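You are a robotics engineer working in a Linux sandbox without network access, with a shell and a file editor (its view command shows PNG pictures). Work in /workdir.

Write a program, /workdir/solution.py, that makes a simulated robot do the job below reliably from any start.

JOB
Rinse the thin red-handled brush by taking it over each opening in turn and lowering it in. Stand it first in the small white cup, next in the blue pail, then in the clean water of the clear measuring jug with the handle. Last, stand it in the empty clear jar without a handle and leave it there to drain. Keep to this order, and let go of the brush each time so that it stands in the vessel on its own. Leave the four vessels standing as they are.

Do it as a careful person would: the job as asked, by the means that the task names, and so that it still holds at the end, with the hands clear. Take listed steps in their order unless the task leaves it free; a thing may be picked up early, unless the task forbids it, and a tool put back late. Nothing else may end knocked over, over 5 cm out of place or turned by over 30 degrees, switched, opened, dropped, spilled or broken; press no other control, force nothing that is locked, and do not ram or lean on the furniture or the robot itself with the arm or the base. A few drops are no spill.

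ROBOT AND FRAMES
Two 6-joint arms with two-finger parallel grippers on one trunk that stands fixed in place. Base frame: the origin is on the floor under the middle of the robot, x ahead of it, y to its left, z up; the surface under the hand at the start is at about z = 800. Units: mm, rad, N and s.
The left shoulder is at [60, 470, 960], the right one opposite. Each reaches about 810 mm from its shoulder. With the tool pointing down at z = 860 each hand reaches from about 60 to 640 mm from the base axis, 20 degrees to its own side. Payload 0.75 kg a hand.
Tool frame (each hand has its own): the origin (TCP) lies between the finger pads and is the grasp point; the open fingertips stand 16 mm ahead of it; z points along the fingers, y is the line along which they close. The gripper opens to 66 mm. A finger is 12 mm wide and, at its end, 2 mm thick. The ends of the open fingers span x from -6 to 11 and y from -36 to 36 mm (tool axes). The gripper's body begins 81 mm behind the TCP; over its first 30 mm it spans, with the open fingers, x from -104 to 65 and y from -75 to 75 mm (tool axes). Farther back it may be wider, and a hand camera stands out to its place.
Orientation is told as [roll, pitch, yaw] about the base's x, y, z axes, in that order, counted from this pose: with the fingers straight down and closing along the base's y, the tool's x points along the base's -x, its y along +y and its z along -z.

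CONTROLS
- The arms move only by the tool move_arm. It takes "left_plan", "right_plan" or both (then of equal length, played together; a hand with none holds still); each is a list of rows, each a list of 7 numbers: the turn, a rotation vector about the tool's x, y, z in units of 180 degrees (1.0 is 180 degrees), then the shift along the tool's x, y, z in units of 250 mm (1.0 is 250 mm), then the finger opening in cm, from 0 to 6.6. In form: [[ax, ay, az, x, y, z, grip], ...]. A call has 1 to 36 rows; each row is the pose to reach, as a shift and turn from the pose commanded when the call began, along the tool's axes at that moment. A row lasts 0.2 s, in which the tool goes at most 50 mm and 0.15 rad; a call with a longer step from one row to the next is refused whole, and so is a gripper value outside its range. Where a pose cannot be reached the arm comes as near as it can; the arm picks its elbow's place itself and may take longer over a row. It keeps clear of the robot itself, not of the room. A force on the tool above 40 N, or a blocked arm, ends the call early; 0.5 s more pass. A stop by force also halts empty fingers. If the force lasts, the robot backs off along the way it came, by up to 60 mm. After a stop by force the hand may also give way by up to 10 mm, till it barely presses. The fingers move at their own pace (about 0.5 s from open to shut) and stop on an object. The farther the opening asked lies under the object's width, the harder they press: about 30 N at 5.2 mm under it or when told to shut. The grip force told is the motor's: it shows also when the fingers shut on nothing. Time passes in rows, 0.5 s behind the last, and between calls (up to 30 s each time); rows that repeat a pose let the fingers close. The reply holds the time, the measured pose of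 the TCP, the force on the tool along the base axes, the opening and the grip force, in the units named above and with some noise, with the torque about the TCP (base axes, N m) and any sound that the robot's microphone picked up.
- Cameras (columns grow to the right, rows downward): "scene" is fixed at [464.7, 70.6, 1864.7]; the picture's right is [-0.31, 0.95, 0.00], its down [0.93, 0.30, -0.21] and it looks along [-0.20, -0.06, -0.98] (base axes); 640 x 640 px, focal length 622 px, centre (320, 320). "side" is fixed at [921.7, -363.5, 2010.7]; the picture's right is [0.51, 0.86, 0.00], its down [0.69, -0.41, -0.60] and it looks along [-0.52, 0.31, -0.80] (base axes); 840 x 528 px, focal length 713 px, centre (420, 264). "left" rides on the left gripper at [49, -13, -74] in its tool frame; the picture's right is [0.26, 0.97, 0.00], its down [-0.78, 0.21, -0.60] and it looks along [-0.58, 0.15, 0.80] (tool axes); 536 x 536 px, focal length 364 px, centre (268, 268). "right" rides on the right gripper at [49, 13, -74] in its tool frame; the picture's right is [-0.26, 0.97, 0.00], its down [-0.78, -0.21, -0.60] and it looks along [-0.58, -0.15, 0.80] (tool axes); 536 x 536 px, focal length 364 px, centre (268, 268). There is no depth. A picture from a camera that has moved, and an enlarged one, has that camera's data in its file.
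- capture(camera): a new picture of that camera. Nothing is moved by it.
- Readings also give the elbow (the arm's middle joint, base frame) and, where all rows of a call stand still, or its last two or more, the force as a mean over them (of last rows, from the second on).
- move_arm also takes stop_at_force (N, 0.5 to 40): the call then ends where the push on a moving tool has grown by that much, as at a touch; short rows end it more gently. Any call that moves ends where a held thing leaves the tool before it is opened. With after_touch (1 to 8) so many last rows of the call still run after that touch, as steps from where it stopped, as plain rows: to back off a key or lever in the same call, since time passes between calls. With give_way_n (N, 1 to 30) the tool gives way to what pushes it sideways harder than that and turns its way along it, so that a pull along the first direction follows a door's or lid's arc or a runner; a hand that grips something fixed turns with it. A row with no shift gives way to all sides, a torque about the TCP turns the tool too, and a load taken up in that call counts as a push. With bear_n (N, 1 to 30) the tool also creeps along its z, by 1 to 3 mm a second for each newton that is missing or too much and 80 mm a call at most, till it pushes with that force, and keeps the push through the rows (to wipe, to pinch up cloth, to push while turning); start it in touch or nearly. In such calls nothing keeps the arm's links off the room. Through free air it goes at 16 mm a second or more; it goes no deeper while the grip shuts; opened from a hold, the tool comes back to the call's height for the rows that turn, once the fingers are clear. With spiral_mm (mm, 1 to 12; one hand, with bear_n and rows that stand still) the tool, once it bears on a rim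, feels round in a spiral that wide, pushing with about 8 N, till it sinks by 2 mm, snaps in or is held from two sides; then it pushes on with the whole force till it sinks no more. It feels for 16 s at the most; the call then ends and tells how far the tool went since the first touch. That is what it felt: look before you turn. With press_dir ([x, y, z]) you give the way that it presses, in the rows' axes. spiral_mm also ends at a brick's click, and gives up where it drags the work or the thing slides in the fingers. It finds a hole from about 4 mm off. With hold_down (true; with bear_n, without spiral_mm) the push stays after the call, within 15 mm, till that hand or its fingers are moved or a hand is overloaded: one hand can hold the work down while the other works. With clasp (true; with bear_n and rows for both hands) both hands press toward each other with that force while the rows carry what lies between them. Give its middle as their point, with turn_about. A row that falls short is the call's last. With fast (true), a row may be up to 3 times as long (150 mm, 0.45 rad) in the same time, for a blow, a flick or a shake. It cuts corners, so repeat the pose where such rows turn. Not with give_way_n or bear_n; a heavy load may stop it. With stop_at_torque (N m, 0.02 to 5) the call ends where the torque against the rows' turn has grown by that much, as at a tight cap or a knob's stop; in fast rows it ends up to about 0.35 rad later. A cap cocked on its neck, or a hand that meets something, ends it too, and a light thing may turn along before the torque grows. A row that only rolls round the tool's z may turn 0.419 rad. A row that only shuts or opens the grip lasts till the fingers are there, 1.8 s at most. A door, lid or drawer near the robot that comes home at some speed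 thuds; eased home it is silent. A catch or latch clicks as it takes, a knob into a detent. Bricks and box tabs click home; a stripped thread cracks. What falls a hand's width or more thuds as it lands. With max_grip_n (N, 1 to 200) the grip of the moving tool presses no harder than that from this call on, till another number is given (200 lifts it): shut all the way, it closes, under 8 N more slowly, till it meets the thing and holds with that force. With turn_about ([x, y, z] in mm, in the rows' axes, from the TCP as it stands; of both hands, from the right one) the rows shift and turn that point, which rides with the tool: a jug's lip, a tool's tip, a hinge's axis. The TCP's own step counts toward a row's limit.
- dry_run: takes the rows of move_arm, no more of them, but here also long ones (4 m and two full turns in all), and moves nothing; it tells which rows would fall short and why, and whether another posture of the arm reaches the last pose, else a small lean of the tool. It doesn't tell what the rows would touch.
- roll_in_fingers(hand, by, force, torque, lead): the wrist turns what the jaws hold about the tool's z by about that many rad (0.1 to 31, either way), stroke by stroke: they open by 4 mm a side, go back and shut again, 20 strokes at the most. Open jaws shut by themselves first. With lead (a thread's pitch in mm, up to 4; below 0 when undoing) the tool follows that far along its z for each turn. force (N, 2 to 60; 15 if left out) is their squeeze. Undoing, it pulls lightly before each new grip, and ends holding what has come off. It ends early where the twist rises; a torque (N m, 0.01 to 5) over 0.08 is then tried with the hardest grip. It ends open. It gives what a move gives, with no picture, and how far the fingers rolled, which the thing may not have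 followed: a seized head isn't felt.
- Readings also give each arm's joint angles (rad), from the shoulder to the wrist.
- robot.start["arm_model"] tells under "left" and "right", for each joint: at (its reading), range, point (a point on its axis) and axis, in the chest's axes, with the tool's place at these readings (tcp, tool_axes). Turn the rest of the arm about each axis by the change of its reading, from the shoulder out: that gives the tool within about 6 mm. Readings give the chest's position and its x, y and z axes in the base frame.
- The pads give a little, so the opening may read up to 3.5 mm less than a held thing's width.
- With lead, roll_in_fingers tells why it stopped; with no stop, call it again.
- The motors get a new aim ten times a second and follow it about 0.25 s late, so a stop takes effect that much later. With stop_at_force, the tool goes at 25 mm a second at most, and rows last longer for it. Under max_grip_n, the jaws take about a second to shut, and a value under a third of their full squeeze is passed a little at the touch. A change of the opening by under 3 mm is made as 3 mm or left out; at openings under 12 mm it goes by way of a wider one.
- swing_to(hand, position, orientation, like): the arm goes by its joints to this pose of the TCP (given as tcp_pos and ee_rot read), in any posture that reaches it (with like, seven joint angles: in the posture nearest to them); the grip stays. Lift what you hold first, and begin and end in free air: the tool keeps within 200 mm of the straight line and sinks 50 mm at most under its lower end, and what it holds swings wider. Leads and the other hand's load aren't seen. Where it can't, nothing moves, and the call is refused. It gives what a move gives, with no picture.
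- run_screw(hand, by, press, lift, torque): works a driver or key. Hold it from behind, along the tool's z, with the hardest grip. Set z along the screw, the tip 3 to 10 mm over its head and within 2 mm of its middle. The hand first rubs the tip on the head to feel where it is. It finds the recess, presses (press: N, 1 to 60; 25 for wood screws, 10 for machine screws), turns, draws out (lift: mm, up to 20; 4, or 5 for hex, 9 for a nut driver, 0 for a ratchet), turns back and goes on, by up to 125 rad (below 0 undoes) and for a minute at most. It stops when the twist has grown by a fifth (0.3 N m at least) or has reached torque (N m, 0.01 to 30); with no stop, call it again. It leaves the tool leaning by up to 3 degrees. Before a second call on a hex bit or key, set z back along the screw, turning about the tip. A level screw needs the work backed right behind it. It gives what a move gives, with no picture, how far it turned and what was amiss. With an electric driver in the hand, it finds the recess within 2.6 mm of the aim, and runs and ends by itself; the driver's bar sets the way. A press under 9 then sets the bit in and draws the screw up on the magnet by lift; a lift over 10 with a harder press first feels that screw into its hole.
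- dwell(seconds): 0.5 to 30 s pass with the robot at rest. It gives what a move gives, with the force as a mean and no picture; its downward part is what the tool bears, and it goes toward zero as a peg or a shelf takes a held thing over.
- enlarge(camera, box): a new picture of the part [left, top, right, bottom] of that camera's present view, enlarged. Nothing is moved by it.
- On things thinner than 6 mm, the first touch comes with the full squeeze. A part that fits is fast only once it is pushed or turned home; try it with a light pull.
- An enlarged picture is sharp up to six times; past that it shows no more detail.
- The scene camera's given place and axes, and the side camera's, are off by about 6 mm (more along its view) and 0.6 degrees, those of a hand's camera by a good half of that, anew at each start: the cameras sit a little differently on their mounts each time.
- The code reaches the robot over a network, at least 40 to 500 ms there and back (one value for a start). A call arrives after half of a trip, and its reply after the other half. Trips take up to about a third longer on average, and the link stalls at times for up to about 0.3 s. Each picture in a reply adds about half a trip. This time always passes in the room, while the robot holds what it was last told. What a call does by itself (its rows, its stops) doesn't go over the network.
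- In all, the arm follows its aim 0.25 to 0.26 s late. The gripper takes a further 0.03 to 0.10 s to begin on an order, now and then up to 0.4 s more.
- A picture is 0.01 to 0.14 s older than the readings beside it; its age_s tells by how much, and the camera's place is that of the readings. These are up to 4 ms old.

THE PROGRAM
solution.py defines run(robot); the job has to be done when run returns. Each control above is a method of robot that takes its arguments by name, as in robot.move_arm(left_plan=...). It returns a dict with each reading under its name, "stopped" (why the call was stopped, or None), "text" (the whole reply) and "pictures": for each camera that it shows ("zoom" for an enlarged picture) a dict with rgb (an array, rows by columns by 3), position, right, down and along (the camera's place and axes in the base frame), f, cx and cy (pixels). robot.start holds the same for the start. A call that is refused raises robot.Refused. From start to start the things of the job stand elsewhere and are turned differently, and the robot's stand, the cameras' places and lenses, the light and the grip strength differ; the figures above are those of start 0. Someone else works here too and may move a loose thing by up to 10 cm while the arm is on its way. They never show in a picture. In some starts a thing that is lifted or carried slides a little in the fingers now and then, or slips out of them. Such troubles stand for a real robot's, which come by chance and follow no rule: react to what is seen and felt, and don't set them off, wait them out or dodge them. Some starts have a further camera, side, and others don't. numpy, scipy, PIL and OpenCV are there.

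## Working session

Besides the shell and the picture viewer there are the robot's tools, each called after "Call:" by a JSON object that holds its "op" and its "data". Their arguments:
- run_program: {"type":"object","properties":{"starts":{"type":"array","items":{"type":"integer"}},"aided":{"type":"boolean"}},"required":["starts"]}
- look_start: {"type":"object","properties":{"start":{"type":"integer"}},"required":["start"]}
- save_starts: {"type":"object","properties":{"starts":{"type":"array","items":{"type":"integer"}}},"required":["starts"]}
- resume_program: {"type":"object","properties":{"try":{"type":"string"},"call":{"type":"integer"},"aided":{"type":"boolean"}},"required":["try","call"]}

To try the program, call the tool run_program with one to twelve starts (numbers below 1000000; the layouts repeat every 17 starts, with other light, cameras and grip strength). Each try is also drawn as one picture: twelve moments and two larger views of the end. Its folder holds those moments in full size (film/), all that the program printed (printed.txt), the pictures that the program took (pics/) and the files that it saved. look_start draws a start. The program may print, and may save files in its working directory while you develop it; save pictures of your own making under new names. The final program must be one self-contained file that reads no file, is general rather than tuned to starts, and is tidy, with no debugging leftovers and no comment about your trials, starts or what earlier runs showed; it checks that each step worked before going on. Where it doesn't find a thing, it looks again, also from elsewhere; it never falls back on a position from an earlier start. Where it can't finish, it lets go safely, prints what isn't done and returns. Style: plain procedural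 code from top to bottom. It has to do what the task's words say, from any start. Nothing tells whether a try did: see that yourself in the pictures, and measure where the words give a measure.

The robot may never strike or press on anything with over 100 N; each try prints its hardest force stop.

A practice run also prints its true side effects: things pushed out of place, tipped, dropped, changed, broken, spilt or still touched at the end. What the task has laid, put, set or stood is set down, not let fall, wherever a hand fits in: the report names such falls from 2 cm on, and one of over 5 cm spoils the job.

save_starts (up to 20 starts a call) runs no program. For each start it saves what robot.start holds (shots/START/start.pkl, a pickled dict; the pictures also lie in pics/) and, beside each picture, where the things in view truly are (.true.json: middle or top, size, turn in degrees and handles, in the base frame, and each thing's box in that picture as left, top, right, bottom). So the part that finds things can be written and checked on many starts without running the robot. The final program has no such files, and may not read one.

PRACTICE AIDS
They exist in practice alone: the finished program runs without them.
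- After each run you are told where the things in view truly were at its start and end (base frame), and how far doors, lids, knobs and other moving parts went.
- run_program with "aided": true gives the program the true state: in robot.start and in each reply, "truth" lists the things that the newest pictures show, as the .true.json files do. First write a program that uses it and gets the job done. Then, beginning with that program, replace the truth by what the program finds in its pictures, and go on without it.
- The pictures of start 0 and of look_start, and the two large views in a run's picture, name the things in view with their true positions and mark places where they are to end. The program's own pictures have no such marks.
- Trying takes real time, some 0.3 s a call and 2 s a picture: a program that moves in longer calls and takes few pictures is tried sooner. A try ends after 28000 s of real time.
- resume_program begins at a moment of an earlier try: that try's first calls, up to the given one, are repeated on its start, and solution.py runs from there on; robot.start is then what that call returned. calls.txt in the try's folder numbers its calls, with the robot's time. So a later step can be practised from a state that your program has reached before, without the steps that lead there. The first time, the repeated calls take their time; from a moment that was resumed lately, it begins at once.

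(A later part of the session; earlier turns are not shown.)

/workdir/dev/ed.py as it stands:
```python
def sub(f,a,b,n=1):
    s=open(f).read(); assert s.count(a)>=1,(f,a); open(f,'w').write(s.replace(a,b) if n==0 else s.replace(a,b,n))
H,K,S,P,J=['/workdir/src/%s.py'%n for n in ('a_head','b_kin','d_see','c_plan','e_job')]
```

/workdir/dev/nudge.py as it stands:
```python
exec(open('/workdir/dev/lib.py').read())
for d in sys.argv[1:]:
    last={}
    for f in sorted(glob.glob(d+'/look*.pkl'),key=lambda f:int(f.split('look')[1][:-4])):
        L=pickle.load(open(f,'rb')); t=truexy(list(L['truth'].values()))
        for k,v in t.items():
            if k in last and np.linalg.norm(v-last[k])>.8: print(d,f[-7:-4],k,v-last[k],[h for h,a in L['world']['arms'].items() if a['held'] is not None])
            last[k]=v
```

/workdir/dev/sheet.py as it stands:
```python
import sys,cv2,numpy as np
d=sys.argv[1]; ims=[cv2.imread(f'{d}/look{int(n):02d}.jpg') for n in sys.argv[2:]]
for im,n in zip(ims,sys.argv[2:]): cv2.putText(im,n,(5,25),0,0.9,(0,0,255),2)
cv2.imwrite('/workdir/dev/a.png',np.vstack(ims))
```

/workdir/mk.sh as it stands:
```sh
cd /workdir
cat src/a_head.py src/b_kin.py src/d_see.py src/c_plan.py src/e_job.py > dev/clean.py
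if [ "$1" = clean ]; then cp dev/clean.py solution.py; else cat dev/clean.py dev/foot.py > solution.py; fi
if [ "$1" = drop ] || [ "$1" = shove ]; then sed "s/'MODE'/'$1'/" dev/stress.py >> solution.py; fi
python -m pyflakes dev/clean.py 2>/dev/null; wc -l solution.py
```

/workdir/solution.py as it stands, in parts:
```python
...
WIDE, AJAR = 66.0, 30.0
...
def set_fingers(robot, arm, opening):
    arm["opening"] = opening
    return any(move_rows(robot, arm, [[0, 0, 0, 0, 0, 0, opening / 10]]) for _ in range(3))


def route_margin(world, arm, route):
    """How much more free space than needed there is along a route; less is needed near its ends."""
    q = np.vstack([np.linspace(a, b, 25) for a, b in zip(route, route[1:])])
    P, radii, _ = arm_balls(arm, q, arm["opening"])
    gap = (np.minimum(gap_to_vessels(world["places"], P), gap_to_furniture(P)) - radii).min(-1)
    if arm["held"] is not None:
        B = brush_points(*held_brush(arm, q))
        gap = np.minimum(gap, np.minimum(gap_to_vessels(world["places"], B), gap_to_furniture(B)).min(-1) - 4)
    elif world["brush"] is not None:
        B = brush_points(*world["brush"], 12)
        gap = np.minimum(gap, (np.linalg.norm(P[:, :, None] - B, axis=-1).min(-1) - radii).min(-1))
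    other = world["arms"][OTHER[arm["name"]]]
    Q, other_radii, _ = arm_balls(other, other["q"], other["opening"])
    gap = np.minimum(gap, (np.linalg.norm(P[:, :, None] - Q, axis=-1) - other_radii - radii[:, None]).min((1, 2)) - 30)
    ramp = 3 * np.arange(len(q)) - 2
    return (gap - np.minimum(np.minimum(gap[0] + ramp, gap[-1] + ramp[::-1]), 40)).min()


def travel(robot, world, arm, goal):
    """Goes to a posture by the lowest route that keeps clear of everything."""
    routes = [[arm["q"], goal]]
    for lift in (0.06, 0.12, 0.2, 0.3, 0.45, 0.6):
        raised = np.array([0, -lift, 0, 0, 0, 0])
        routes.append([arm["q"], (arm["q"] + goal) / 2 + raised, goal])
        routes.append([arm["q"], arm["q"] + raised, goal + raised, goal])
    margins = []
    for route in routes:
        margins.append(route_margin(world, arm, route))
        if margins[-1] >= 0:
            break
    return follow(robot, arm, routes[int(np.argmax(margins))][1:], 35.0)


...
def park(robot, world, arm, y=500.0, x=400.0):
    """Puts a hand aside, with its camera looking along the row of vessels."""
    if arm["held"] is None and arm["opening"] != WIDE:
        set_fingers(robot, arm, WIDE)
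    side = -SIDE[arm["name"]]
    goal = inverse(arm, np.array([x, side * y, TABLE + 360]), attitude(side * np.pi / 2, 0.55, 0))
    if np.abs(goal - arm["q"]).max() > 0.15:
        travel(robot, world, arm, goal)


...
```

```bash
cd /workdir; python dev/brief.py runs/013_start40{08,09,10,11,12,13,14} | grep -v "plan_stance\|feel_down\|plan_pick" | cut -c1-230
```

```text
##### runs/013_start4008
 0 0.0 HARNESS [] [np.int64(2), np.int64(4), np.int64(6)]
 8 12.1 survey True t7.4
 41 73.9 HARNESS SHOVE cup [-23.2 14. ]
 47 84.5 LOOK 6 False brush [24, 40, 30] others [69] strain 3 vis [274 0 394] seen cup,pail,jar MOVED cup [23.3 -13.9] held [-86.6 0. -19.3] 69 tipshift [0.1 0. 0.3] w 8.6 | tip [429.9 -67.5 920.3] lean 29 in None ERR butt [-0.3 -
 70 121.0 transfer =========== cup True t33.1
 94 159.1 HARNESS SHOVE pail [-10.1 25.7]
100 171.0 LOOK 15 False brush [27, 36, 37] others [85] strain 10 vis [854 397 574] seen cup,pail,jug,jar MOVED pail [10. -24.4] held [-44.9 -0. -21.9] 56 tipshift [-2.4 -0.7 1. ] w 7.7 | tip [458.9 78. 940.1] lean 42 in None ERR b
123 203.8 transfer =========== pail True t25.2
146 246.8 slide_to True err [-0.2 0.7 -6.2] 0.7 deg F [-1. 2. -9.] 
151 252.6 HARNESS SHOVE jug [-45.8 31.3]
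156 260.1 LOOK 24 False brush [21, 28, 35] others [73] strain 2 vis [526 696 334] seen pail,jug,jar MOVED jug [46.2 -31.6] held [-38.7 0.5 -54. ] 36 tipshift [0.2 -0.2 -0.3] w 8.3 | tip [469.4 360.9 985.2] lean 30 in None ERR butt
179 296.2 transfer =========== jug True t26.2
228 368.9 transfer =========== jar True t18.5
235 379.9 survey True t1.4
##### runs/013_start4009
 0 0.0 HARNESS [] [np.int64(4), np.int64(6), np.int64(10)]
 8 11.7 survey True t7.9
 62 98.4 transfer =========== cup True t29.0
 88 138.8 HARNESS SHOVE pail [3. -41.4]
 94 148.4 LOOK 14 False brush [17, 37, 35] others [83] strain 5 vis [548 315 558] seen cup,pail,jug,jar MOVED pail [-3. 41.4] held [-59.4 -0.2 -35. ] 56 tipshift [-0.7 -0.3 0.1] w 8.5 | tip [420.9 -47. 946.5] lean 52 in None ERR b
117 176.5 transfer =========== pail True t23.4
146 224.7 HARNESS SHOVE jug [36.5 70.5]
151 232.4 LOOK 23 False brush [18, 32, 24] others [74] strain 6 vis [300 597 182] seen pail,jug,jar MOVED jug [-36.7 -69.6] held [65.5 0.1 -35.9] -56 tipshift [0.6 -0.5 -1.8] w 8.3 | tip [430.4 372.5 985.8] lean 30 in None ERR but
174 267.0 transfer =========== jug True t28.1
224 337.0 transfer =========== jar True t19.0
231 347.2 survey True t1.6
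##### runs/013_start4010
 0 0.0 HARNESS [] [np.int64(3), np.int64(4), np.int64(8)]
 8 12.3 survey True t8.6
 60 99.3 transfer =========== cup True t27.8
 65 109.6 HARNESS SHOVE cup [21.7 -32.2]
 72 121.6 LOOK 11 False brush [49, 19, 45] others [-41, 112] strain 4 vis [358 0 499] seen cup,pail,jug,jar MOVED cup [-21.6 31.6] | tip [496.3 -236.8 803.4] lean 36 in cup ERR butt [1.3 2.6 -0.6] tip [0.2 -1.1 -0.5] truetip [-22.
 72 121.6 transfer =========== pail None t9.3
 79 133.0 survey True t2.1
 84 141.8 HARNESS SHOVE cup [-44.4 -70.6]
 90 151.0 LOOK 14 False brush [49, 26, 43] others [-116, 113] strain 6 vis [259 50 490] seen cup,pail,jug,jar MOVED cup [44.3 70.2] | tip [496.2 -236.5 803.9] lean 36 in cup ERR butt [1.3 2.5 -0.5] tip [-0.1 -0.2 -0.1] truetip [-2
 90 151.0 transfer =========== pail None t7.7
 97 162.6 survey True t1.4
148 234.4 transfer =========== pail True t18.3
177 281.7 LOOK 27 True brush [35, 32, 18] others [76] strain 4 vis [770 747 514] seen cup,pail,jug,jar held [8.3 -0.1 -3.9] -38 tipshift [-8.6 1.3 -8.8] w 5.9 | tip [529.6 -39. 962.3] lean 55 in None ERR butt [-2.7 -0.8 -2.2] tip 
177 281.7 HARNESS SHOVE jug [46.4 25.9]
182 288.6 LOOK 28 False brush [19, 37, 15] others [63] strain 7 vis [475 678 418] seen pail,jug,jar MOVED jug [-46.5 -26.3] held [8.8 -0.1 -2. ] -37 tipshift [2. -0.2 3.1] w 5.9 | tip [604.3 190.7 989.6] lean 32 in None ERR butt [
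205 320.2 transfer =========== jug True t20.3
244 380.1 LOOK 38 False brush [3, 23, 21] others [39] strain 3 vis [299 529 306] seen cup,pail,jug,jar held [-13.9 0.1 -5.4] 52 tipshift [-8.9 0.7 10.2] w 5.9 | tip [375.9 167.5 825.9] lean 14 in None ERR butt [-0.6 1.1 0.6] tip [
251 391.8 LOOK 39 True brush [0, 38, 22] others [63] strain 4 vis [397 747 239] seen cup,pail,jug,jar held [-13.5 -0.1 -4.4] 53 tipshift [2.8 1. -2.1] w 5.9 | tip [373. 168.4 1008.9] lean 16 in None ERR butt [-0.8 1.4 1.3] tip [-1
258 403.4 LOOK 40 True brush [0, 22, 26] others [42] strain 4 vis [298 541 316] seen cup,pail,jug,jar held [-12.2 0.1 -3.2] 53 tipshift [1.1 -1. 1.5] w 5.9 | tip [377.5 183.5 824.3] lean 14 in None ERR butt [-2.1 0.7 -0.8] tip [-0
263 409.1 LOOK 41 True brush [0, 14, 26] others [38] strain 1 vis [303 539 177] seen pail,jug,jar held [-12.2 0.2 -3.1] 53 tipshift [0.1 -0.2 0. ] w 5.9 | tip [378.9 191.6 802.3] lean 14 in jar ERR butt [-1.6 1. -0.9] tip [-0.8 -7
270 419.9 transfer =========== jar True t23.2
277 430.4 survey True t2.3
##### runs/013_start4011
 0 0.0 HARNESS [] [np.int64(2), np.int64(3), np.int64(10)]
 8 13.1 survey True t8.4
 39 73.7 HARNESS SHOVE cup [32.1 -20.1]
 45 86.9 LOOK 6 False brush [45, 15, 42] others [103] strain 4 vis [471 298 471] seen cup,pail,jar MOVED cup [-32.2 19.9] held [83.3 -0.3 -36.3] -57 tipshift [0.8 -0.4 -1.7] w 8.6 | tip [531.6 -122.6 907.8] lean 28 in None ERR but
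 68 123.0 transfer =========== cup True t27.6
 74 139.9 HARNESS SHOVE cup [65.7 -54.2]
 78 146.0 LOOK 12 False brush [47, 40, 37] others [-75, 122] strain 4 vis [961 905 640] seen cup,pail,jug,jar MOVED cup [-66.1 54. ] | tip [517.9 -99.2 802.8] lean 35 in cup ERR butt [-1.5 -0.7 -1.8] tip [1.8 -0.6 0.4] truetip [20
 78 146.0 transfer =========== pail None t11.8
 83 153.1 survey True t1.2
104 191.8 slide_to True err [0.3 2.9 -5.8] 0.8 deg F [15. -24. -1.] 
111 199.1 LOOK 17 True brush [25, 41, 33] others [86] strain 7 vis [556 789 0] seen cup,pail,jug,jar MOVED cup [-3.4 0.8] held [-31.6 -0.4 -43. ] 33 tipshift [-8.3 1.1 -1.4] w 7.8 | tip [493.6 -102.2 911. ] lean 36 in None ERR but
135 242.9 transfer =========== pail True t19.9
186 331.4 transfer =========== jug True t25.1
235 413.8 transfer =========== jar True t17.1
242 425.3 survey True t1.5
##### runs/013_start4012
 0 0.0 HARNESS [] [np.int64(4), np.int64(5), np.int64(10)]
 8 13.9 survey True t8.0
 61 116.9 transfer =========== cup True t28.1
 87 165.4 HARNESS SHOVE pail [-44.2 -28.3]
 93 177.3 LOOK 14 False brush [23, 28, 29] others [80] strain 4 vis [304 244 662] seen cup,pail,jug,jar MOVED pail [44.1 28.2] held [47.6 0. -24.3] -56 tipshift [-1. -0.9 -0.2] w 7.8 | tip [425.3 -84.2 951.8] lean 50 in None ERR b
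117 219.2 transfer =========== pail True t24.7
124 234.4 HARNESS SHOVE pail [-55.2 50.8]
131 248.8 LOOK 20 False brush [36, 28, 14] others [-76, 76] strain 9 vis [626 781 205] seen cup,pail,jug,jar MOVED pail [55.3 -51.3] | tip [529.9 -87.9 803.1] lean 53 in pail ERR butt [1. 0.5 -2.5] tip [1.8 -2.3 0.1] truetip [58.8
131 248.8 transfer =========== jug None t7.8
138 262.8 survey True t1.8
189 354.6 transfer =========== jug True t18.8
238 438.0 transfer =========== jar True t19.1
245 452.1 survey True t2.4
##### runs/013_start4013
 0 0.0 HARNESS [] [np.int64(2), np.int64(4), np.int64(7)]
 8 11.7 survey True t7.7
 40 67.8 HARNESS SHOVE cup [54. 45.2]
 45 76.5 LOOK 6 False brush [34, 18, 38] others [85] strain 4 vis [75 0 258] seen cup,pail MOVED cup [-53.7 -46.1] held [97.4 -0.5 -2. ] -80 tipshift [0.8 0.8 -0.6] w 9.0 | tip [491.9 -227.9 909.5] lean 27 in None ERR butt [1.2 2.
 68 110.2 transfer =========== cup True t36.4
 95 155.5 HARNESS SHOVE pail [27.1 6.7]
101 166.3 LOOK 15 False brush [43, 27, 35] others [104] strain 10 vis [573 375 676] seen cup,pail,jug,jar MOVED pail [-26.5 -5.4] held [-44.2 0.1 -21.5] 57 tipshift [0.2 -0.3 -2.1] w 7.4 | tip [456.2 54.4 955.4] lean 47 in None ER
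124 196.3 transfer =========== pail True t26.2
175 278.6 transfer =========== jug True t26.7
180 286.0 HARNESS SHOVE jug [3. 33.]
186 295.2 LOOK 29 False brush [3, 32, 42] others [74, 76] strain 3 vis [213 558 543] seen cup,pail,jug,jar MOVED jug [-2.8 -33.6] | tip [450.3 330.5 801.9] lean 35 in jug ERR butt [-0.4 -0.2 -2.5] tip [-0.3 2.3 -0.9] truetip [23.2
186 295.2 transfer =========== jar None t8.1
193 305.5 survey True t1.8
242 373.2 transfer =========== jar True t18.6
249 383.7 survey True t2.1
##### runs/013_start4014
 0 0.0 HARNESS [] [np.int64(4), np.int64(8), np.int64(10)]
 8 12.4 survey True t7.2
 40 73.5 LOOK 5 True brush [9, 21, 20] others [-14] strain 3 vis [381 97 251] seen cup,pail,jar held [97.2 0.5 -1.4] -80 tipshift [0.8 -0.6 1.2] w 9.0 | tip [295.2 -143.2 919.2] lean 91 in None ERR butt [1.8 6.1 -0.1] tip [0.1 6.1
 63 109.5 transfer =========== cup True t29.0
 89 156.4 HARNESS SHOVE pail [41.8 13.3]
 95 167.8 LOOK 14 False brush [19, 38, 38] others [93] strain 4 vis [820 394 699] seen cup,pail,jug,jar MOVED pail [-42. -12.6] held [-57.8 -1.1 -34.4] 56 tipshift [2.4 1.4 -0.9] w 8.1 | tip [444.3 -22.7 953.2] lean 50 in None ERR
118 199.8 transfer =========== pail True t24.0
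168 282.0 transfer =========== jug True t19.2
196 323.6 HARNESS SHOVE jar [17.3 31.2]
201 330.5 LOOK 31 False brush [16, 40, 21] others [73] strain 2 vis [477 580 127] seen cup,pail,jug,jar MOVED jar [-19.2 -31.4] held [-11.7 -0.1 -3.2] 54 tipshift [0.3 -0.3 1.9] w 5.9 | tip [285.2 141.2 1011.3] lean 19 in None ERR
225 367.3 transfer =========== jar True t20.0
232 378.7 survey True t1.7
```

```bash
cd /workdir; python dev/brief.py runs/013_start4015 | cut -c1-250; python dev/nudge.py runs/013* 2>&1 | tail -30
```

```text
##### runs/013_start4015
 0 0.0 HARNESS [] [np.int64(2), np.int64(5), np.int64(7)]
 8 12.2 survey True t8.1
 8 12.2 plan_pick cup: right station 112 angle -68 roll 0 t1.9
 31 60.8 feel_down ends [1.4 0.4 6.3] 
 38 68.0 HARNESS SHOVE cup [-45.4 5.4]
 38 68.0 plan_stance cup: [315. 6. 0.] 
 43 77.6 LOOK 6 False brush [40, 16, 23] others [76] strain 5 vis [99 10 330] seen cup,pail MOVED cup [45.3 -5.8] held [110.7 0.2 -28.4] -67 tipshift [2.3 -0.3 2.6] w 8.4 | tip [381.6 -267.3 920.8] lean 28 in None ERR butt [0.2 -3.3 -1. ] tip [-1.3 2
 43 77.6 plan_stance cup: [315. 6. 0.] 
 59 101.2 LOOK 9 True brush [40, 21, 26] others [86] strain 1 vis [75 11 376] seen cup,pail,jar held [112. -1. -28.2] -66 tipshift [-0.1 0.1 0.7] w 8.4 | tip [414.5 -274.1 801.6] lean 27 in cup ERR butt [-0.2 -3.2 -1.6] tip [1. -6.5 -3.2] truetip [-9
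 66 112.9 transfer =========== cup True t34.5
 66 112.9 plan_pick pail: right station 55 angle -55 roll 0 t1.4
 91 152.7 plan_stance pail: [165. 18. 330.] 
 99 171.9 slide_to True err [-3.1 -3.4 -8.2] 1.1 deg F [-4. -4. 3.] 
115 189.5 transfer =========== pail True t22.3
115 189.5 plan_pick jug: left station 75 angle -55 roll 30 t1.1
121 203.5 HARNESS SHOVE pail [39.7 10.9]
121 203.5 plan_pick jug: left station 75 angle -55 roll 30 t1.2
127 214.7 LOOK 20 False brush [38, 25, 15] others [11, 27] strain 6 vis [239 793 125] seen pail,jug,jar MOVED pail [-39.8 -11.3] | tip [533. -11.7 803. ] lean 53 in pail ERR butt [-0. 0.9 -2.7] tip [1.6 -1.3 0. ] truetip [65.6 -16.3 3. ]
127 214.7 transfer =========== jug None t9.2
133 225.8 LOOK 21 False brush [35, 13, 18] others [2, 64] strain 4 vis [978 947 891] seen cup,pail,jug,jar MOVED pail [6.7 23.8] | tip [539.1 9.1 802.7] lean 53 in pail ERR butt [-0.6 0.1 -3.1] tip [0.7 -2.9 -0.3] truetip [65.9 -17.8 3. ]
133 225.8 survey True t2.0
133 225.8 plan_pick jug: left station 55 angle 55 roll 195 
160 269.5 HARNESS SHOVE jug [82.8 -21.7]
160 269.5 plan_stance jug: [270. 18. 180.] 
165 278.2 LOOK 26 False brush [0, 30, 35] others [66] strain 8 vis [497 737 345] seen pail,jug,jar MOVED jug [-82.6 22.3] held [-40.8 0.3 -26.7] 55 tipshift [-0.9 -0.5 -0.4] w 7.3 | tip [488.5 293. 978.9] lean 28 in None ERR butt [1.5 5.4 -1.5] tip [
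165 278.2 plan_stance jug: [270. 18. 180.] 
170 284.4 LOOK 27 True brush [0, 46, 35] others [81] strain 4 vis [369 744 423] seen pail,jug,jar held [-41.2 0.3 -26.6] 56 tipshift [0.7 -0.1 -1.4] w 7.3 | tip [401.2 318.2 987.8] lean 28 in None ERR butt [0.1 4.8 -2.5] tip [0.2 7.7 -1. ] truetip [-
188 311.5 transfer =========== jug True t23.8
188 311.5 plan_pick jar: left station 20 angle 55 roll 225 
214 349.8 plan_stance jar: [300. 18. 180.] 
238 388.5 transfer =========== jar True t22.7
245 400.4 survey True t2.6
runs/013_start4008 k28 jug [-0.02 -1.  ] []
runs/013_start4010 k19 cup [-1.  0.] ['right']
runs/013_start4011 k09 cup [1. 1.] ['right']
runs/013_start4011 k17 cup [-4.  1.] ['left']
runs/013_start4012 k13 cup [-2.  0.] ['right']
runs/013_start4012 k25 pail [-1.  0.] ['left']
runs/013_start4013 k14 cup [-2. -1.] ['right']
runs/013_start4014 k13 cup [-2. -1.] ['right']
runs/013_start4015 k14 cup [-2.  0.] ['right']
runs/013_start4015 k21 pail [ 6.   23.97] []
runs/013_start4015 k38 jar [0. 1.] []
```

```bash
cd /workdir; sed -n '/SHOVE pail/,/LOOK 21/p' runs/013_start4015/log.txt | cut -c1-200; python dev/sheet.py runs/013_start4015 20 21
```

```text
121 203.5 HARNESS SHOVE pail [39.7 10.9]
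121 203.5 plan_pick jug: left station 75 angle -55 roll 30 t1.2
123 213.6 travel left True q [-0.7  0.8  0.8 -0.4  1.4 -0.7] err [ 1.4 -2.7 -1.6] margin 1 
127 214.7 LOOK 20 False t2.8 sup [[0, 103, 25, 16], [3, 98, 70, 72], [0, 44, 0, 0]] brush [38, 25, 15] others [11, 27] strain 6 vis [239 793 125] seen pail,jug,jar MOVED pail [-39.8 -11.3]
            left fix [-2.1 -2.   0.2 -1.1  0.7  0. ]
            tip [533.  -11.7 803. ] lean 53 in pail ERR butt [-0.   0.9 -2.7] tip [ 1.6 -1.3  0. ] gauge [-4.2  6. ] truetip [ 65.6 -16.3   3. ]
127 214.7 transfer =========== jug None t9.2
129 224.7 travel left True q [ 0.3  0.   1.3 -0.6  1.9  1.7] err [0.1 2.3 0.6] margin 2 
133 225.8 LOOK 21 False t1.9 sup [[64, 224, 135, 94], [45, 133, 89, 72], [38, 118, 57, 59]] brush [35, 13, 18] others [2, 64] strain 4 vis [978 947 891] seen cup,pail,jug,jar MOVED pail [ 6.7 23.8]
```

View /workdir/dev/a.png

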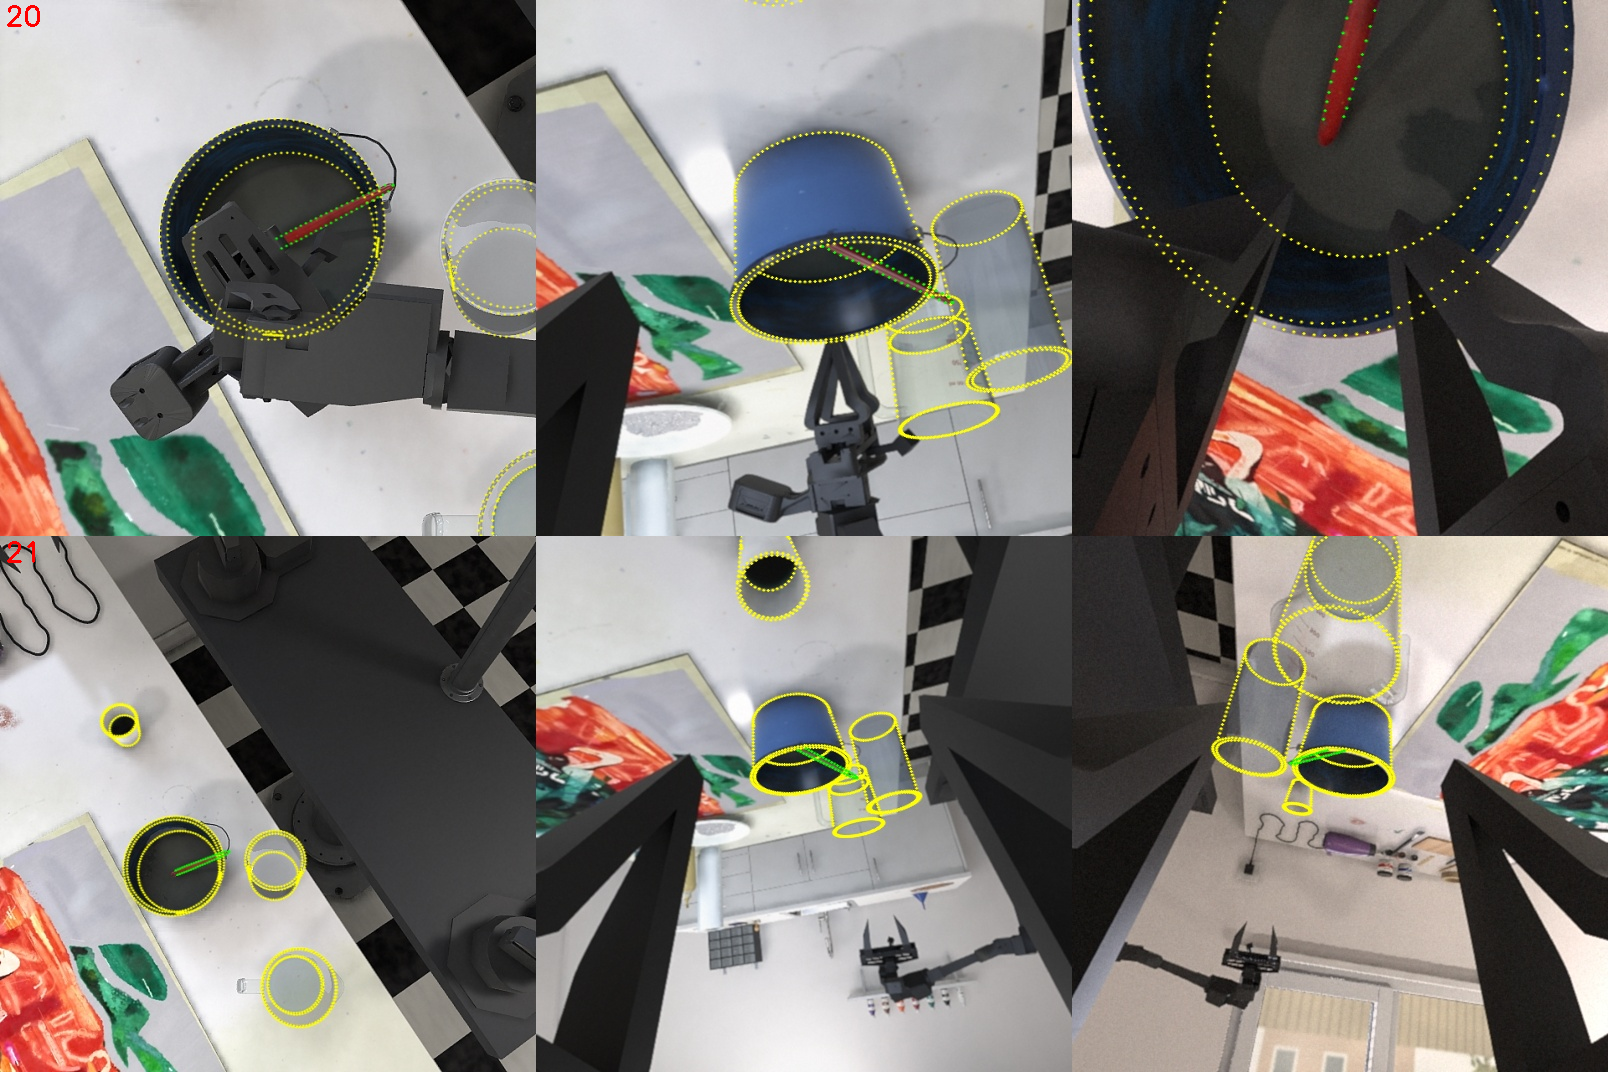

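```bash
cd /workdir; python - <<'E'
exec(open('dev/ed.py').read())
sub(J,'''    if arm["held"] is None and arm["opening"] != WIDE:
        set_fingers(robot, arm, WIDE)
    side =''','''    side =''')
sub(J,'''        travel(robot, world, arm, goal)


def survey''','''        travel(robot, world, arm, goal)
    if arm["held"] is None and arm["opening"] != WIDE:
        set_fingers(robot, arm, WIDE)


def survey''')
sub(K,"np.linspace(a, b, 25) for a, b in zip(route, route[1:])","np.linspace(a, b, 45) for a, b in zip(route, route[1:])")
sub(K,'''    ramp = 3 * np.arange(len(q)) - 2
    return (gap - np.minimum(np.minimum(gap[0] + ramp, gap[-1] + ramp[::-1]), 40)).min()
''','''    way = np.r_[0, np.cumsum(np.linalg.norm(np.diff(P[:, 0], axis=0), axis=1))]
    return (gap - np.minimum(np.minimum(gap[0] + way / 4, gap[-1] + (way[-1] - way) / 4) - 2, 40)).min()
''')
E
sh mk.sh drop; python -c "import ast;ast.parse(open('solution.py').read())"
```

```text
1268 solution.py
```

Call:
{"op": "run_program", "data": {"starts": [4001,4003,4016,4017,4018,4019,4020,4021,4022,4023,4024,4025], "aided": true}}

```text
start 4001: the program ran to its end; ended at 1061 s after 508 calls; force stops 0; side effects: none; picture: runs/014_start4001/film.png
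truly, at the start (base frame, mm): red round brush middle [400.0, -170.0, 805.0], turned 90.0 degrees; mixing cup middle [573.0, -299.0, 836.0], turned 108.0 degrees; water pail middle [518.0, 0.0, 856.0], turned 90.0 degrees; measuring jug middle [530.0, 215.0, 872.0], turned 90.0 degrees; clear water jar middle [387.0, 196.0, 885.0], turned -75.0 degrees; pail's wire loop middle [422.0, -5.0, 898.0], turned to -0.0 degrees (shut 0.0, open 85.0)
truly, at the end (base frame, mm): red round brush middle [386.0, 188.0, 899.0], turned 88.0 degrees; mixing cup middle [571.0, -300.0, 836.0], turned 107.0 degrees; water pail middle [516.0, 0.0, 856.0], turned 89.0 degrees; measuring jug middle [530.0, 215.0, 872.0], turned 90.0 degrees; clear water jar middle [387.0, 196.0, 885.0], turned -75.0 degrees; hair dryer cord middle [484.0, -725.0, 807.0]; hair dryer middle [691.0, -670.0, 835.0], turned 0.0 degrees; hair dryer plug middle [370.0, -898.0, 930.0], turned 180.0 degrees
truly, parts that move: pail's wire loop turns from 0 (shut) to 85 (open) degrees: -0 at the start, -0 to -0 on the way, -0 at the end; dryer switch slides from 0 (shut) to 13 (open) mm: 0 at the start, 0 to 0 on the way, 0 at the end
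Done: the brush has stood in the cup, the pail and the jug, and is left in the jar.

start 4003: the program ran to its end; ended at 621 s after 362 calls; force stops 0; side effects: none; picture: runs/014_start4003/film.png
truly, at the start (base frame, mm): red round brush middle [350.0, -170.0, 805.0], turned 90.0 degrees; mixing cup middle [442.0, -247.0, 836.0], turned -141.0 degrees; water pail middle [468.0, 0.0, 856.0], turned 90.0 degrees; measuring jug middle [430.0, 281.0, 872.0], turned 170.0 degrees; clear water jar middle [330.0, 120.0, 885.0], turned 90.0 degrees; pail's wire loop middle [372.0, -5.0, 898.0], turned to -0.0 degrees (shut 0.0, open 85.0)
truly, at the end (base frame, mm): red round brush middle [325.0, 112.0, 899.0], turned 34.0 degrees; mixing cup middle [441.0, -247.0, 836.0], turned -142.0 degrees; water pail middle [468.0, 0.0, 856.0], turned 90.0 degrees; measuring jug middle [430.0, 281.0, 872.0], turned 170.0 degrees; clear water jar middle [330.0, 120.0, 885.0], turned 90.0 degrees; hair dryer middle [641.0, -670.0, 835.0], turned 0.0 degrees; hair dryer cord middle [434.0, -725.0, 807.0]
truly, parts that move: pail's wire loop turns from 0 (shut) to 85 (open) degrees: -0 at the start, -0 to -0 on the way, -0 at the end; dryer switch slides from 0 (shut) to 13 (open) mm: 0 at the start, 0 to 0 on the way, 0 at the end
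Done: the brush has stood in the cup, the pail and the jug, and is left in the jar.

start 4016: the program ran to its end; ended at 508 s after 265 calls; force stops 0; side effects: none; picture: runs/014_start4016/film.png
truly, at the start (base frame, mm): red round brush middle [350.0, -220.0, 805.0], turned 90.0 degrees; mixing cup middle [519.0, -214.0, 836.0], turned -55.0 degrees; water pail middle [468.0, -50.0, 856.0], turned 90.0 degrees; measuring jug middle [449.0, 237.0, 872.0], turned -91.0 degrees; clear water jar middle [306.0, 78.0, 885.0], turned 86.0 degrees; pail's wire loop middle [372.0, -55.0, 898.0], turned to -0.0 degrees (shut 0.0, open 85.0)
truly, at the end (base frame, mm): red round brush middle [303.0, 67.0, 900.0], turned 56.0 degrees; mixing cup middle [519.0, -214.0, 836.0], turned -54.0 degrees; water pail middle [465.0, -47.0, 856.0], turned 90.0 degrees; measuring jug middle [449.0, 237.0, 872.0], turned -91.0 degrees; clear water jar middle [306.0, 78.0, 885.0], turned 86.0 degrees; hair dryer middle [641.0, -720.0, 835.0], turned 0.0 degrees; hair dryer cord middle [434.0, -775.0, 807.0]
truly, parts that move: pail's wire loop turns from 0 (shut) to 85 (open) degrees: -0 at the start, -0 to -0 on the way, -0 at the end
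Done: the brush has stood in the cup, the pail and the jug, and is left in the jar.

start 4017: the program ran to its end; ended at 500 s after 302 calls; force stops 0; side effects: none; picture: runs/014_start4017/film.png
truly, at the start (base frame, mm): red round brush middle [350.0, -170.0, 805.0], turned 90.0 degrees; mixing cup middle [486.0, -231.0, 836.0], turned -20.0 degrees; water pail middle [468.0, 0.0, 856.0], turned 90.0 degrees; measuring jug middle [460.0, 312.0, 872.0], turned 53.0 degrees; clear water jar middle [330.0, 120.0, 885.0], turned 90.0 degrees; pail's wire loop middle [372.0, -5.0, 898.0], turned to -0.0 degrees (shut 0.0, open 85.0)
truly, at the end (base frame, mm): red round brush middle [337.0, 125.0, 899.0], turned -140.0 degrees; mixing cup middle [486.0, -231.0, 836.0], turned -20.0 degrees; water pail middle [467.0, 1.0, 856.0], turned 90.0 degrees; measuring jug middle [460.0, 312.0, 872.0], turned 53.0 degrees; clear water jar middle [330.0, 120.0, 885.0], turned 90.0 degrees; hair dryer middle [641.0, -670.0, 835.0], turned 0.0 degrees; hair dryer cord middle [435.0, -725.0, 807.0]
truly, parts that move: pail's wire loop turns from 0 (shut) to 85 (open) degrees: -0 at the start, -0 to -0 on the way, -0 at the end; dryer switch slides from 0 (shut) to 13 (open) mm: 0 at the start, 0 to 0 on the way, 0 at the end
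Done: the brush has stood in the cup, the pail and the jug, and is left in the jar.

start 4018: the program ran to its end; ended at 463 s after 223 calls; force stops 1, the hardest at 40 N; side effects: none; picture: runs/014_start4018/film.png
truly, at the start (base frame, mm): red round brush middle [400.0, -170.0, 805.0], turned 90.0 degrees; mixing cup middle [573.0, -299.0, 836.0], turned 108.0 degrees; water pail middle [518.0, 0.0, 856.0], turned 90.0 degrees; measuring jug middle [530.0, 215.0, 872.0], turned 90.0 degrees; clear water jar middle [387.0, 196.0, 885.0], turned -75.0 degrees; pail's wire loop middle [422.0, -5.0, 898.0], turned to -0.0 degrees (shut 0.0, open 85.0)
truly, at the end (base frame, mm): red round brush middle [377.0, 195.0, 900.0], turned 0.0 degrees; mixing cup middle [573.0, -299.0, 836.0], turned 108.0 degrees; water pail middle [516.0, 0.0, 856.0], turned 91.0 degrees; measuring jug middle [530.0, 215.0, 872.0], turned 90.0 degrees; clear water jar middle [387.0, 196.0, 885.0], turned -75.0 degrees; hair dryer cord middle [484.0, -725.0, 807.0]; hair dryer middle [691.0, -670.0, 835.0], turned 0.0 degrees; hair dryer plug middle [370.0, -898.0, 930.0], turned 180.0 degrees
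truly, parts that move: pail's wire loop turns from 0 (shut) to 85 (open) degrees: -0 at the start, -0 to -0 on the way, -0 at the end; dryer switch slides from 0 (shut) to 13 (open) mm: 0 at the start, 0 to 0 on the way, 0 at the end
Done: the brush has stood in the cup, the pail and the jug, and is left in the jar.

start 4019: the program ran to its end; ended at 415 s after 218 calls; force stops 0; side effects: none; picture: runs/014_start4019/film.png
truly, at the start (base frame, mm): red round brush middle [350.0, -170.0, 805.0], turned 90.0 degrees; mixing cup middle [414.0, -176.0, 836.0], turned 87.0 degrees; water pail middle [468.0, 0.0, 856.0], turned 90.0 degrees; measuring jug middle [425.0, 319.0, 872.0], turned -77.0 degrees; clear water jar middle [330.0, 120.0, 885.0], turned 90.0 degrees; pail's wire loop middle [372.0, -5.0, 898.0], turned to -0.0 degrees (shut 0.0, open 85.0)
truly, at the end (base frame, mm): red round brush middle [330.0, 128.0, 899.0], turned -90.0 degrees; mixing cup middle [415.0, -178.0, 836.0], turned 87.0 degrees; water pail middle [468.0, 0.0, 856.0], turned 90.0 degrees; measuring jug middle [425.0, 319.0, 872.0], turned -78.0 degrees; clear water jar middle [330.0, 120.0, 885.0], turned 90.0 degrees; dryer switch middle [603.0, -679.0, 855.0], slid to 0.0 (shut 0.0, open 13.0); hair dryer middle [641.0, -670.0, 835.0], turned 0.0 degrees; hair dryer cord middle [435.0, -725.0, 807.0]
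truly, parts that move: pail's wire loop turns from 0 (shut) to 85 (open) degrees: -0 at the start, -0 to -0 on the way, -0 at the end; dryer switch slides from 0 (shut) to 13 (open) mm: 0 at the start, 0 to 0 on the way, 0 at the end
Done: the brush has stood in the cup, the pail and the jug, and is left in the jar.

start 4020: the program ran to its end; ended at 510 s after 253 calls; force stops 0; side effects: none; picture: runs/014_start4020/film.png
truly, at the start (base frame, mm): red round brush middle [350.0, -170.0, 805.0], turned 90.0 degrees; mixing cup middle [442.0, -247.0, 836.0], turned -141.0 degrees; water pail middle [468.0, 0.0, 856.0], turned 90.0 degrees; measuring jug middle [430.0, 281.0, 872.0], turned 170.0 degrees; clear water jar middle [330.0, 120.0, 885.0], turned 90.0 degrees; pail's wire loop middle [372.0, -5.0, 898.0], turned to -0.0 degrees (shut 0.0, open 85.0)
truly, at the end (base frame, mm): red round brush middle [329.0, 110.0, 900.0], turned 89.0 degrees; mixing cup middle [440.0, -248.0, 836.0], turned -139.0 degrees; water pail middle [467.0, 0.0, 856.0], turned 90.0 degrees; measuring jug middle [429.0, 281.0, 872.0], turned 171.0 degrees; clear water jar middle [330.0, 120.0, 885.0], turned 90.0 degrees; hair dryer middle [641.0, -670.0, 835.0], turned 0.0 degrees; hair dryer cord middle [434.0, -725.0, 807.0]
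truly, parts that move: pail's wire loop turns from 0 (shut) to 85 (open) degrees: -0 at the start, -0 to -0 on the way, -0 at the end; dryer switch slides from 0 (shut) to 13 (open) mm: 0 at the start, 0 to 0 on the way, 0 at the end
Done: the brush has stood in the cup, the pail and the jug, and is left in the jar.

start 4021: the program ran to its end; ended at 522 s after 267 calls; force stops 0; side effects: none; picture: runs/014_start4021/film.png
truly, at the start (base frame, mm): red round brush middle [350.0, -120.0, 805.0], turned 90.0 degrees; mixing cup middle [425.0, -185.0, 836.0], turned -128.0 degrees; water pail middle [468.0, 50.0, 856.0], turned 90.0 degrees; measuring jug middle [410.0, 337.0, 872.0], turned 146.0 degrees; clear water jar middle [314.0, 171.0, 885.0], turned 173.0 degrees; pail's wire loop middle [372.0, 45.0, 898.0], turned to -0.0 degrees (shut 0.0, open 85.0)
truly, at the end (base frame, mm): red round brush middle [319.0, 178.0, 899.0], turned -99.0 degrees; mixing cup middle [425.0, -185.0, 836.0], turned -128.0 degrees; water pail middle [468.0, 50.0, 856.0], turned 90.0 degrees; measuring jug middle [410.0, 337.0, 872.0], turned 146.0 degrees; clear water jar middle [314.0, 170.0, 885.0], turned 173.0 degrees; hair dryer cord middle [434.0, -675.0, 807.0]; hair dryer middle [641.0, -620.0, 835.0], turned 0.0 degrees; hair dryer plug middle [320.0, -848.0, 930.0], turned 180.0 degrees
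truly, parts that move: pail's wire loop turns from 0 (shut) to 85 (open) degrees: -0 at the start, -0 to -0 on the way, -0 at the end; dryer switch slides from 0 (shut) to 13 (open) mm: 0 at the start, 0 to 0 on the way, 0 at the end
Done: the brush has stood in the cup, the pail and the jug, and is left in the jar.

start 4022: the program ran to its end; ended at 659 s after 310 calls; force stops 0; side effects: none; picture: runs/014_start4022/film.png
truly, at the start (base frame, mm): red round brush middle [350.0, -270.0, 805.0], turned 90.0 degrees; mixing cup middle [438.0, -338.0, 836.0], turned -173.0 degrees; water pail middle [468.0, -100.0, 856.0], turned 90.0 degrees; measuring jug middle [483.0, 214.0, 872.0], turned 78.0 degrees; clear water jar middle [336.0, 130.0, 885.0], turned -3.0 degrees; pail's wire loop middle [372.0, -105.0, 898.0], turned to -0.0 degrees (shut 0.0, open 85.0)
truly, at the end (base frame, mm): red round brush middle [433.0, 83.0, 805.0], turned 104.0 degrees; mixing cup middle [436.0, -338.0, 836.0], turned -171.0 degrees; water pail middle [467.0, -100.0, 856.0], turned 89.0 degrees; measuring jug middle [483.0, 213.0, 872.0], turned 78.0 degrees; clear water jar middle [336.0, 130.0, 885.0], turned -3.0 degrees; hair dryer middle [641.0, -770.0, 835.0], turned 0.0 degrees
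truly, parts that move: pail's wire loop turns from 0 (shut) to 85 (open) degrees: -0 at the start, -0 to -0 on the way, -0 at the end; dryer switch slides from 0 (shut) to 13 (open) mm: 0 at the start, 0 to 0 on the way, 0 at the end
Not done: the brush has yet to be stood in the jar

start 4023: the program ran to its end; ended at 628 s after 328 calls; force stops 0; side effects: floor jar tipped; floor jar was pushed out of place; picture: runs/014_start4023/film.png
truly, at the start (base frame, mm): red round brush middle [300.0, -120.0, 805.0], turned 90.0 degrees; mixing cup middle [478.0, -215.0, 836.0], turned 33.0 degrees; water pail middle [418.0, 50.0, 856.0], turned 90.0 degrees; measuring jug middle [430.0, 265.0, 872.0], turned 90.0 degrees; clear water jar middle [270.0, 232.0, 885.0], turned -148.0 degrees; pail's wire loop middle [322.0, 45.0, 898.0], turned to -0.0 degrees (shut 0.0, open 85.0)
truly, at the end (base frame, mm): red round brush middle [260.0, 492.0, 809.0], turned -51.0 degrees; mixing cup middle [478.0, -215.0, 836.0], turned 34.0 degrees; water pail middle [418.0, 50.0, 856.0], turned 90.0 degrees; measuring jug middle [430.0, 265.0, 872.0], turned 90.0 degrees; clear water jar middle [292.0, 466.0, 847.0], turned 39.0 degrees; hair dryer plug middle [270.0, -848.0, 930.0], turned 180.0 degrees; hair dryer cord middle [384.0, -675.0, 807.0]; hair dryer middle [591.0, -620.0, 835.0], turned 0.0 degrees
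truly, parts that move: pail's wire loop turns from 0 (shut) to 85 (open) degrees: -0 at the start, -0 to -0 on the way, -0 at the end; dryer switch slides from 0 (shut) to 13 (open) mm: 0 at the start, 0 to 0 on the way, 0 at the end
Not done: the brush has yet to be stood in the jar

start 4024: the program ran to its end; ended at 475 s after 260 calls; force stops 0; side effects: none; picture: runs/014_start4024/film.png
truly, at the start (base frame, mm): red round brush middle [400.0, -170.0, 805.0], turned 90.0 degrees; mixing cup middle [485.0, -244.0, 836.0], turned 126.0 degrees; water pail middle [518.0, 0.0, 856.0], turned 90.0 degrees; measuring jug middle [518.0, 254.0, 872.0], turned -175.0 degrees; clear water jar middle [380.0, 120.0, 885.0], turned 90.0 degrees; pail's wire loop middle [422.0, -5.0, 898.0], turned to -0.0 degrees (shut 0.0, open 85.0)
truly, at the end (base frame, mm): red round brush middle [386.0, 114.0, 900.0], turned 151.0 degrees; mixing cup middle [483.0, -244.0, 836.0], turned 129.0 degrees; water pail middle [518.0, 0.0, 856.0], turned 90.0 degrees; measuring jug middle [518.0, 254.0, 872.0], turned -175.0 degrees; clear water jar middle [380.0, 120.0, 885.0], turned 90.0 degrees; hair dryer cord middle [484.0, -725.0, 807.0]; dryer switch middle [653.0, -679.0, 855.0], slid to 0.0 (shut 0.0, open 13.0); hair dryer middle [691.0, -670.0, 835.0], turned 0.0 degrees
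truly, parts that move: pail's wire loop turns from 0 (shut) to 85 (open) degrees: -0 at the start, -0 to -0 on the way, -0 at the end; dryer switch slides from 0 (shut) to 13 (open) mm: 0 at the start, 0 to 0 on the way, 0 at the end
Done: the brush has stood in the cup, the pail and the jug, and is left in the jar.

start 4025: the program ran to its end; ended at 430 s after 258 calls; force stops 0; side effects: none; picture: runs/014_start4025/film.png
truly, at the start (base frame, mm): red round brush middle [350.0, -120.0, 805.0], turned 90.0 degrees; mixing cup middle [434.0, -88.0, 836.0], turned 9.0 degrees; water pail middle [468.0, 50.0, 856.0], turned 90.0 degrees; measuring jug middle [491.0, 343.0, 872.0], turned 97.0 degrees; clear water jar middle [321.0, 233.0, 885.0], turned -3.0 degrees; pail's wire loop middle [372.0, 45.0, 898.0], turned to -0.0 degrees (shut 0.0, open 85.0)
truly, at the end (base frame, mm): red round brush middle [321.0, 228.0, 898.0], turned 91.0 degrees; mixing cup middle [434.0, -88.0, 836.0], turned 9.0 degrees; water pail middle [468.0, 50.0, 856.0], turned 90.0 degrees; measuring jug middle [491.0, 342.0, 872.0], turned 97.0 degrees; clear water jar middle [321.0, 233.0, 885.0], turned -3.0 degrees; hair dryer cord middle [434.0, -675.0, 807.0]; hair dryer middle [641.0, -620.0, 835.0], turned 0.0 degrees; hair dryer plug middle [320.0, -848.0, 930.0], turned 180.0 degrees
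truly, parts that move: pail's wire loop turns from 0 (shut) to 85 (open) degrees: -0 at the start, -0 to -0 on the way, -0 at the end
Done: the brush has stood in the cup, the pail and the jug, and is left in the jar.
```

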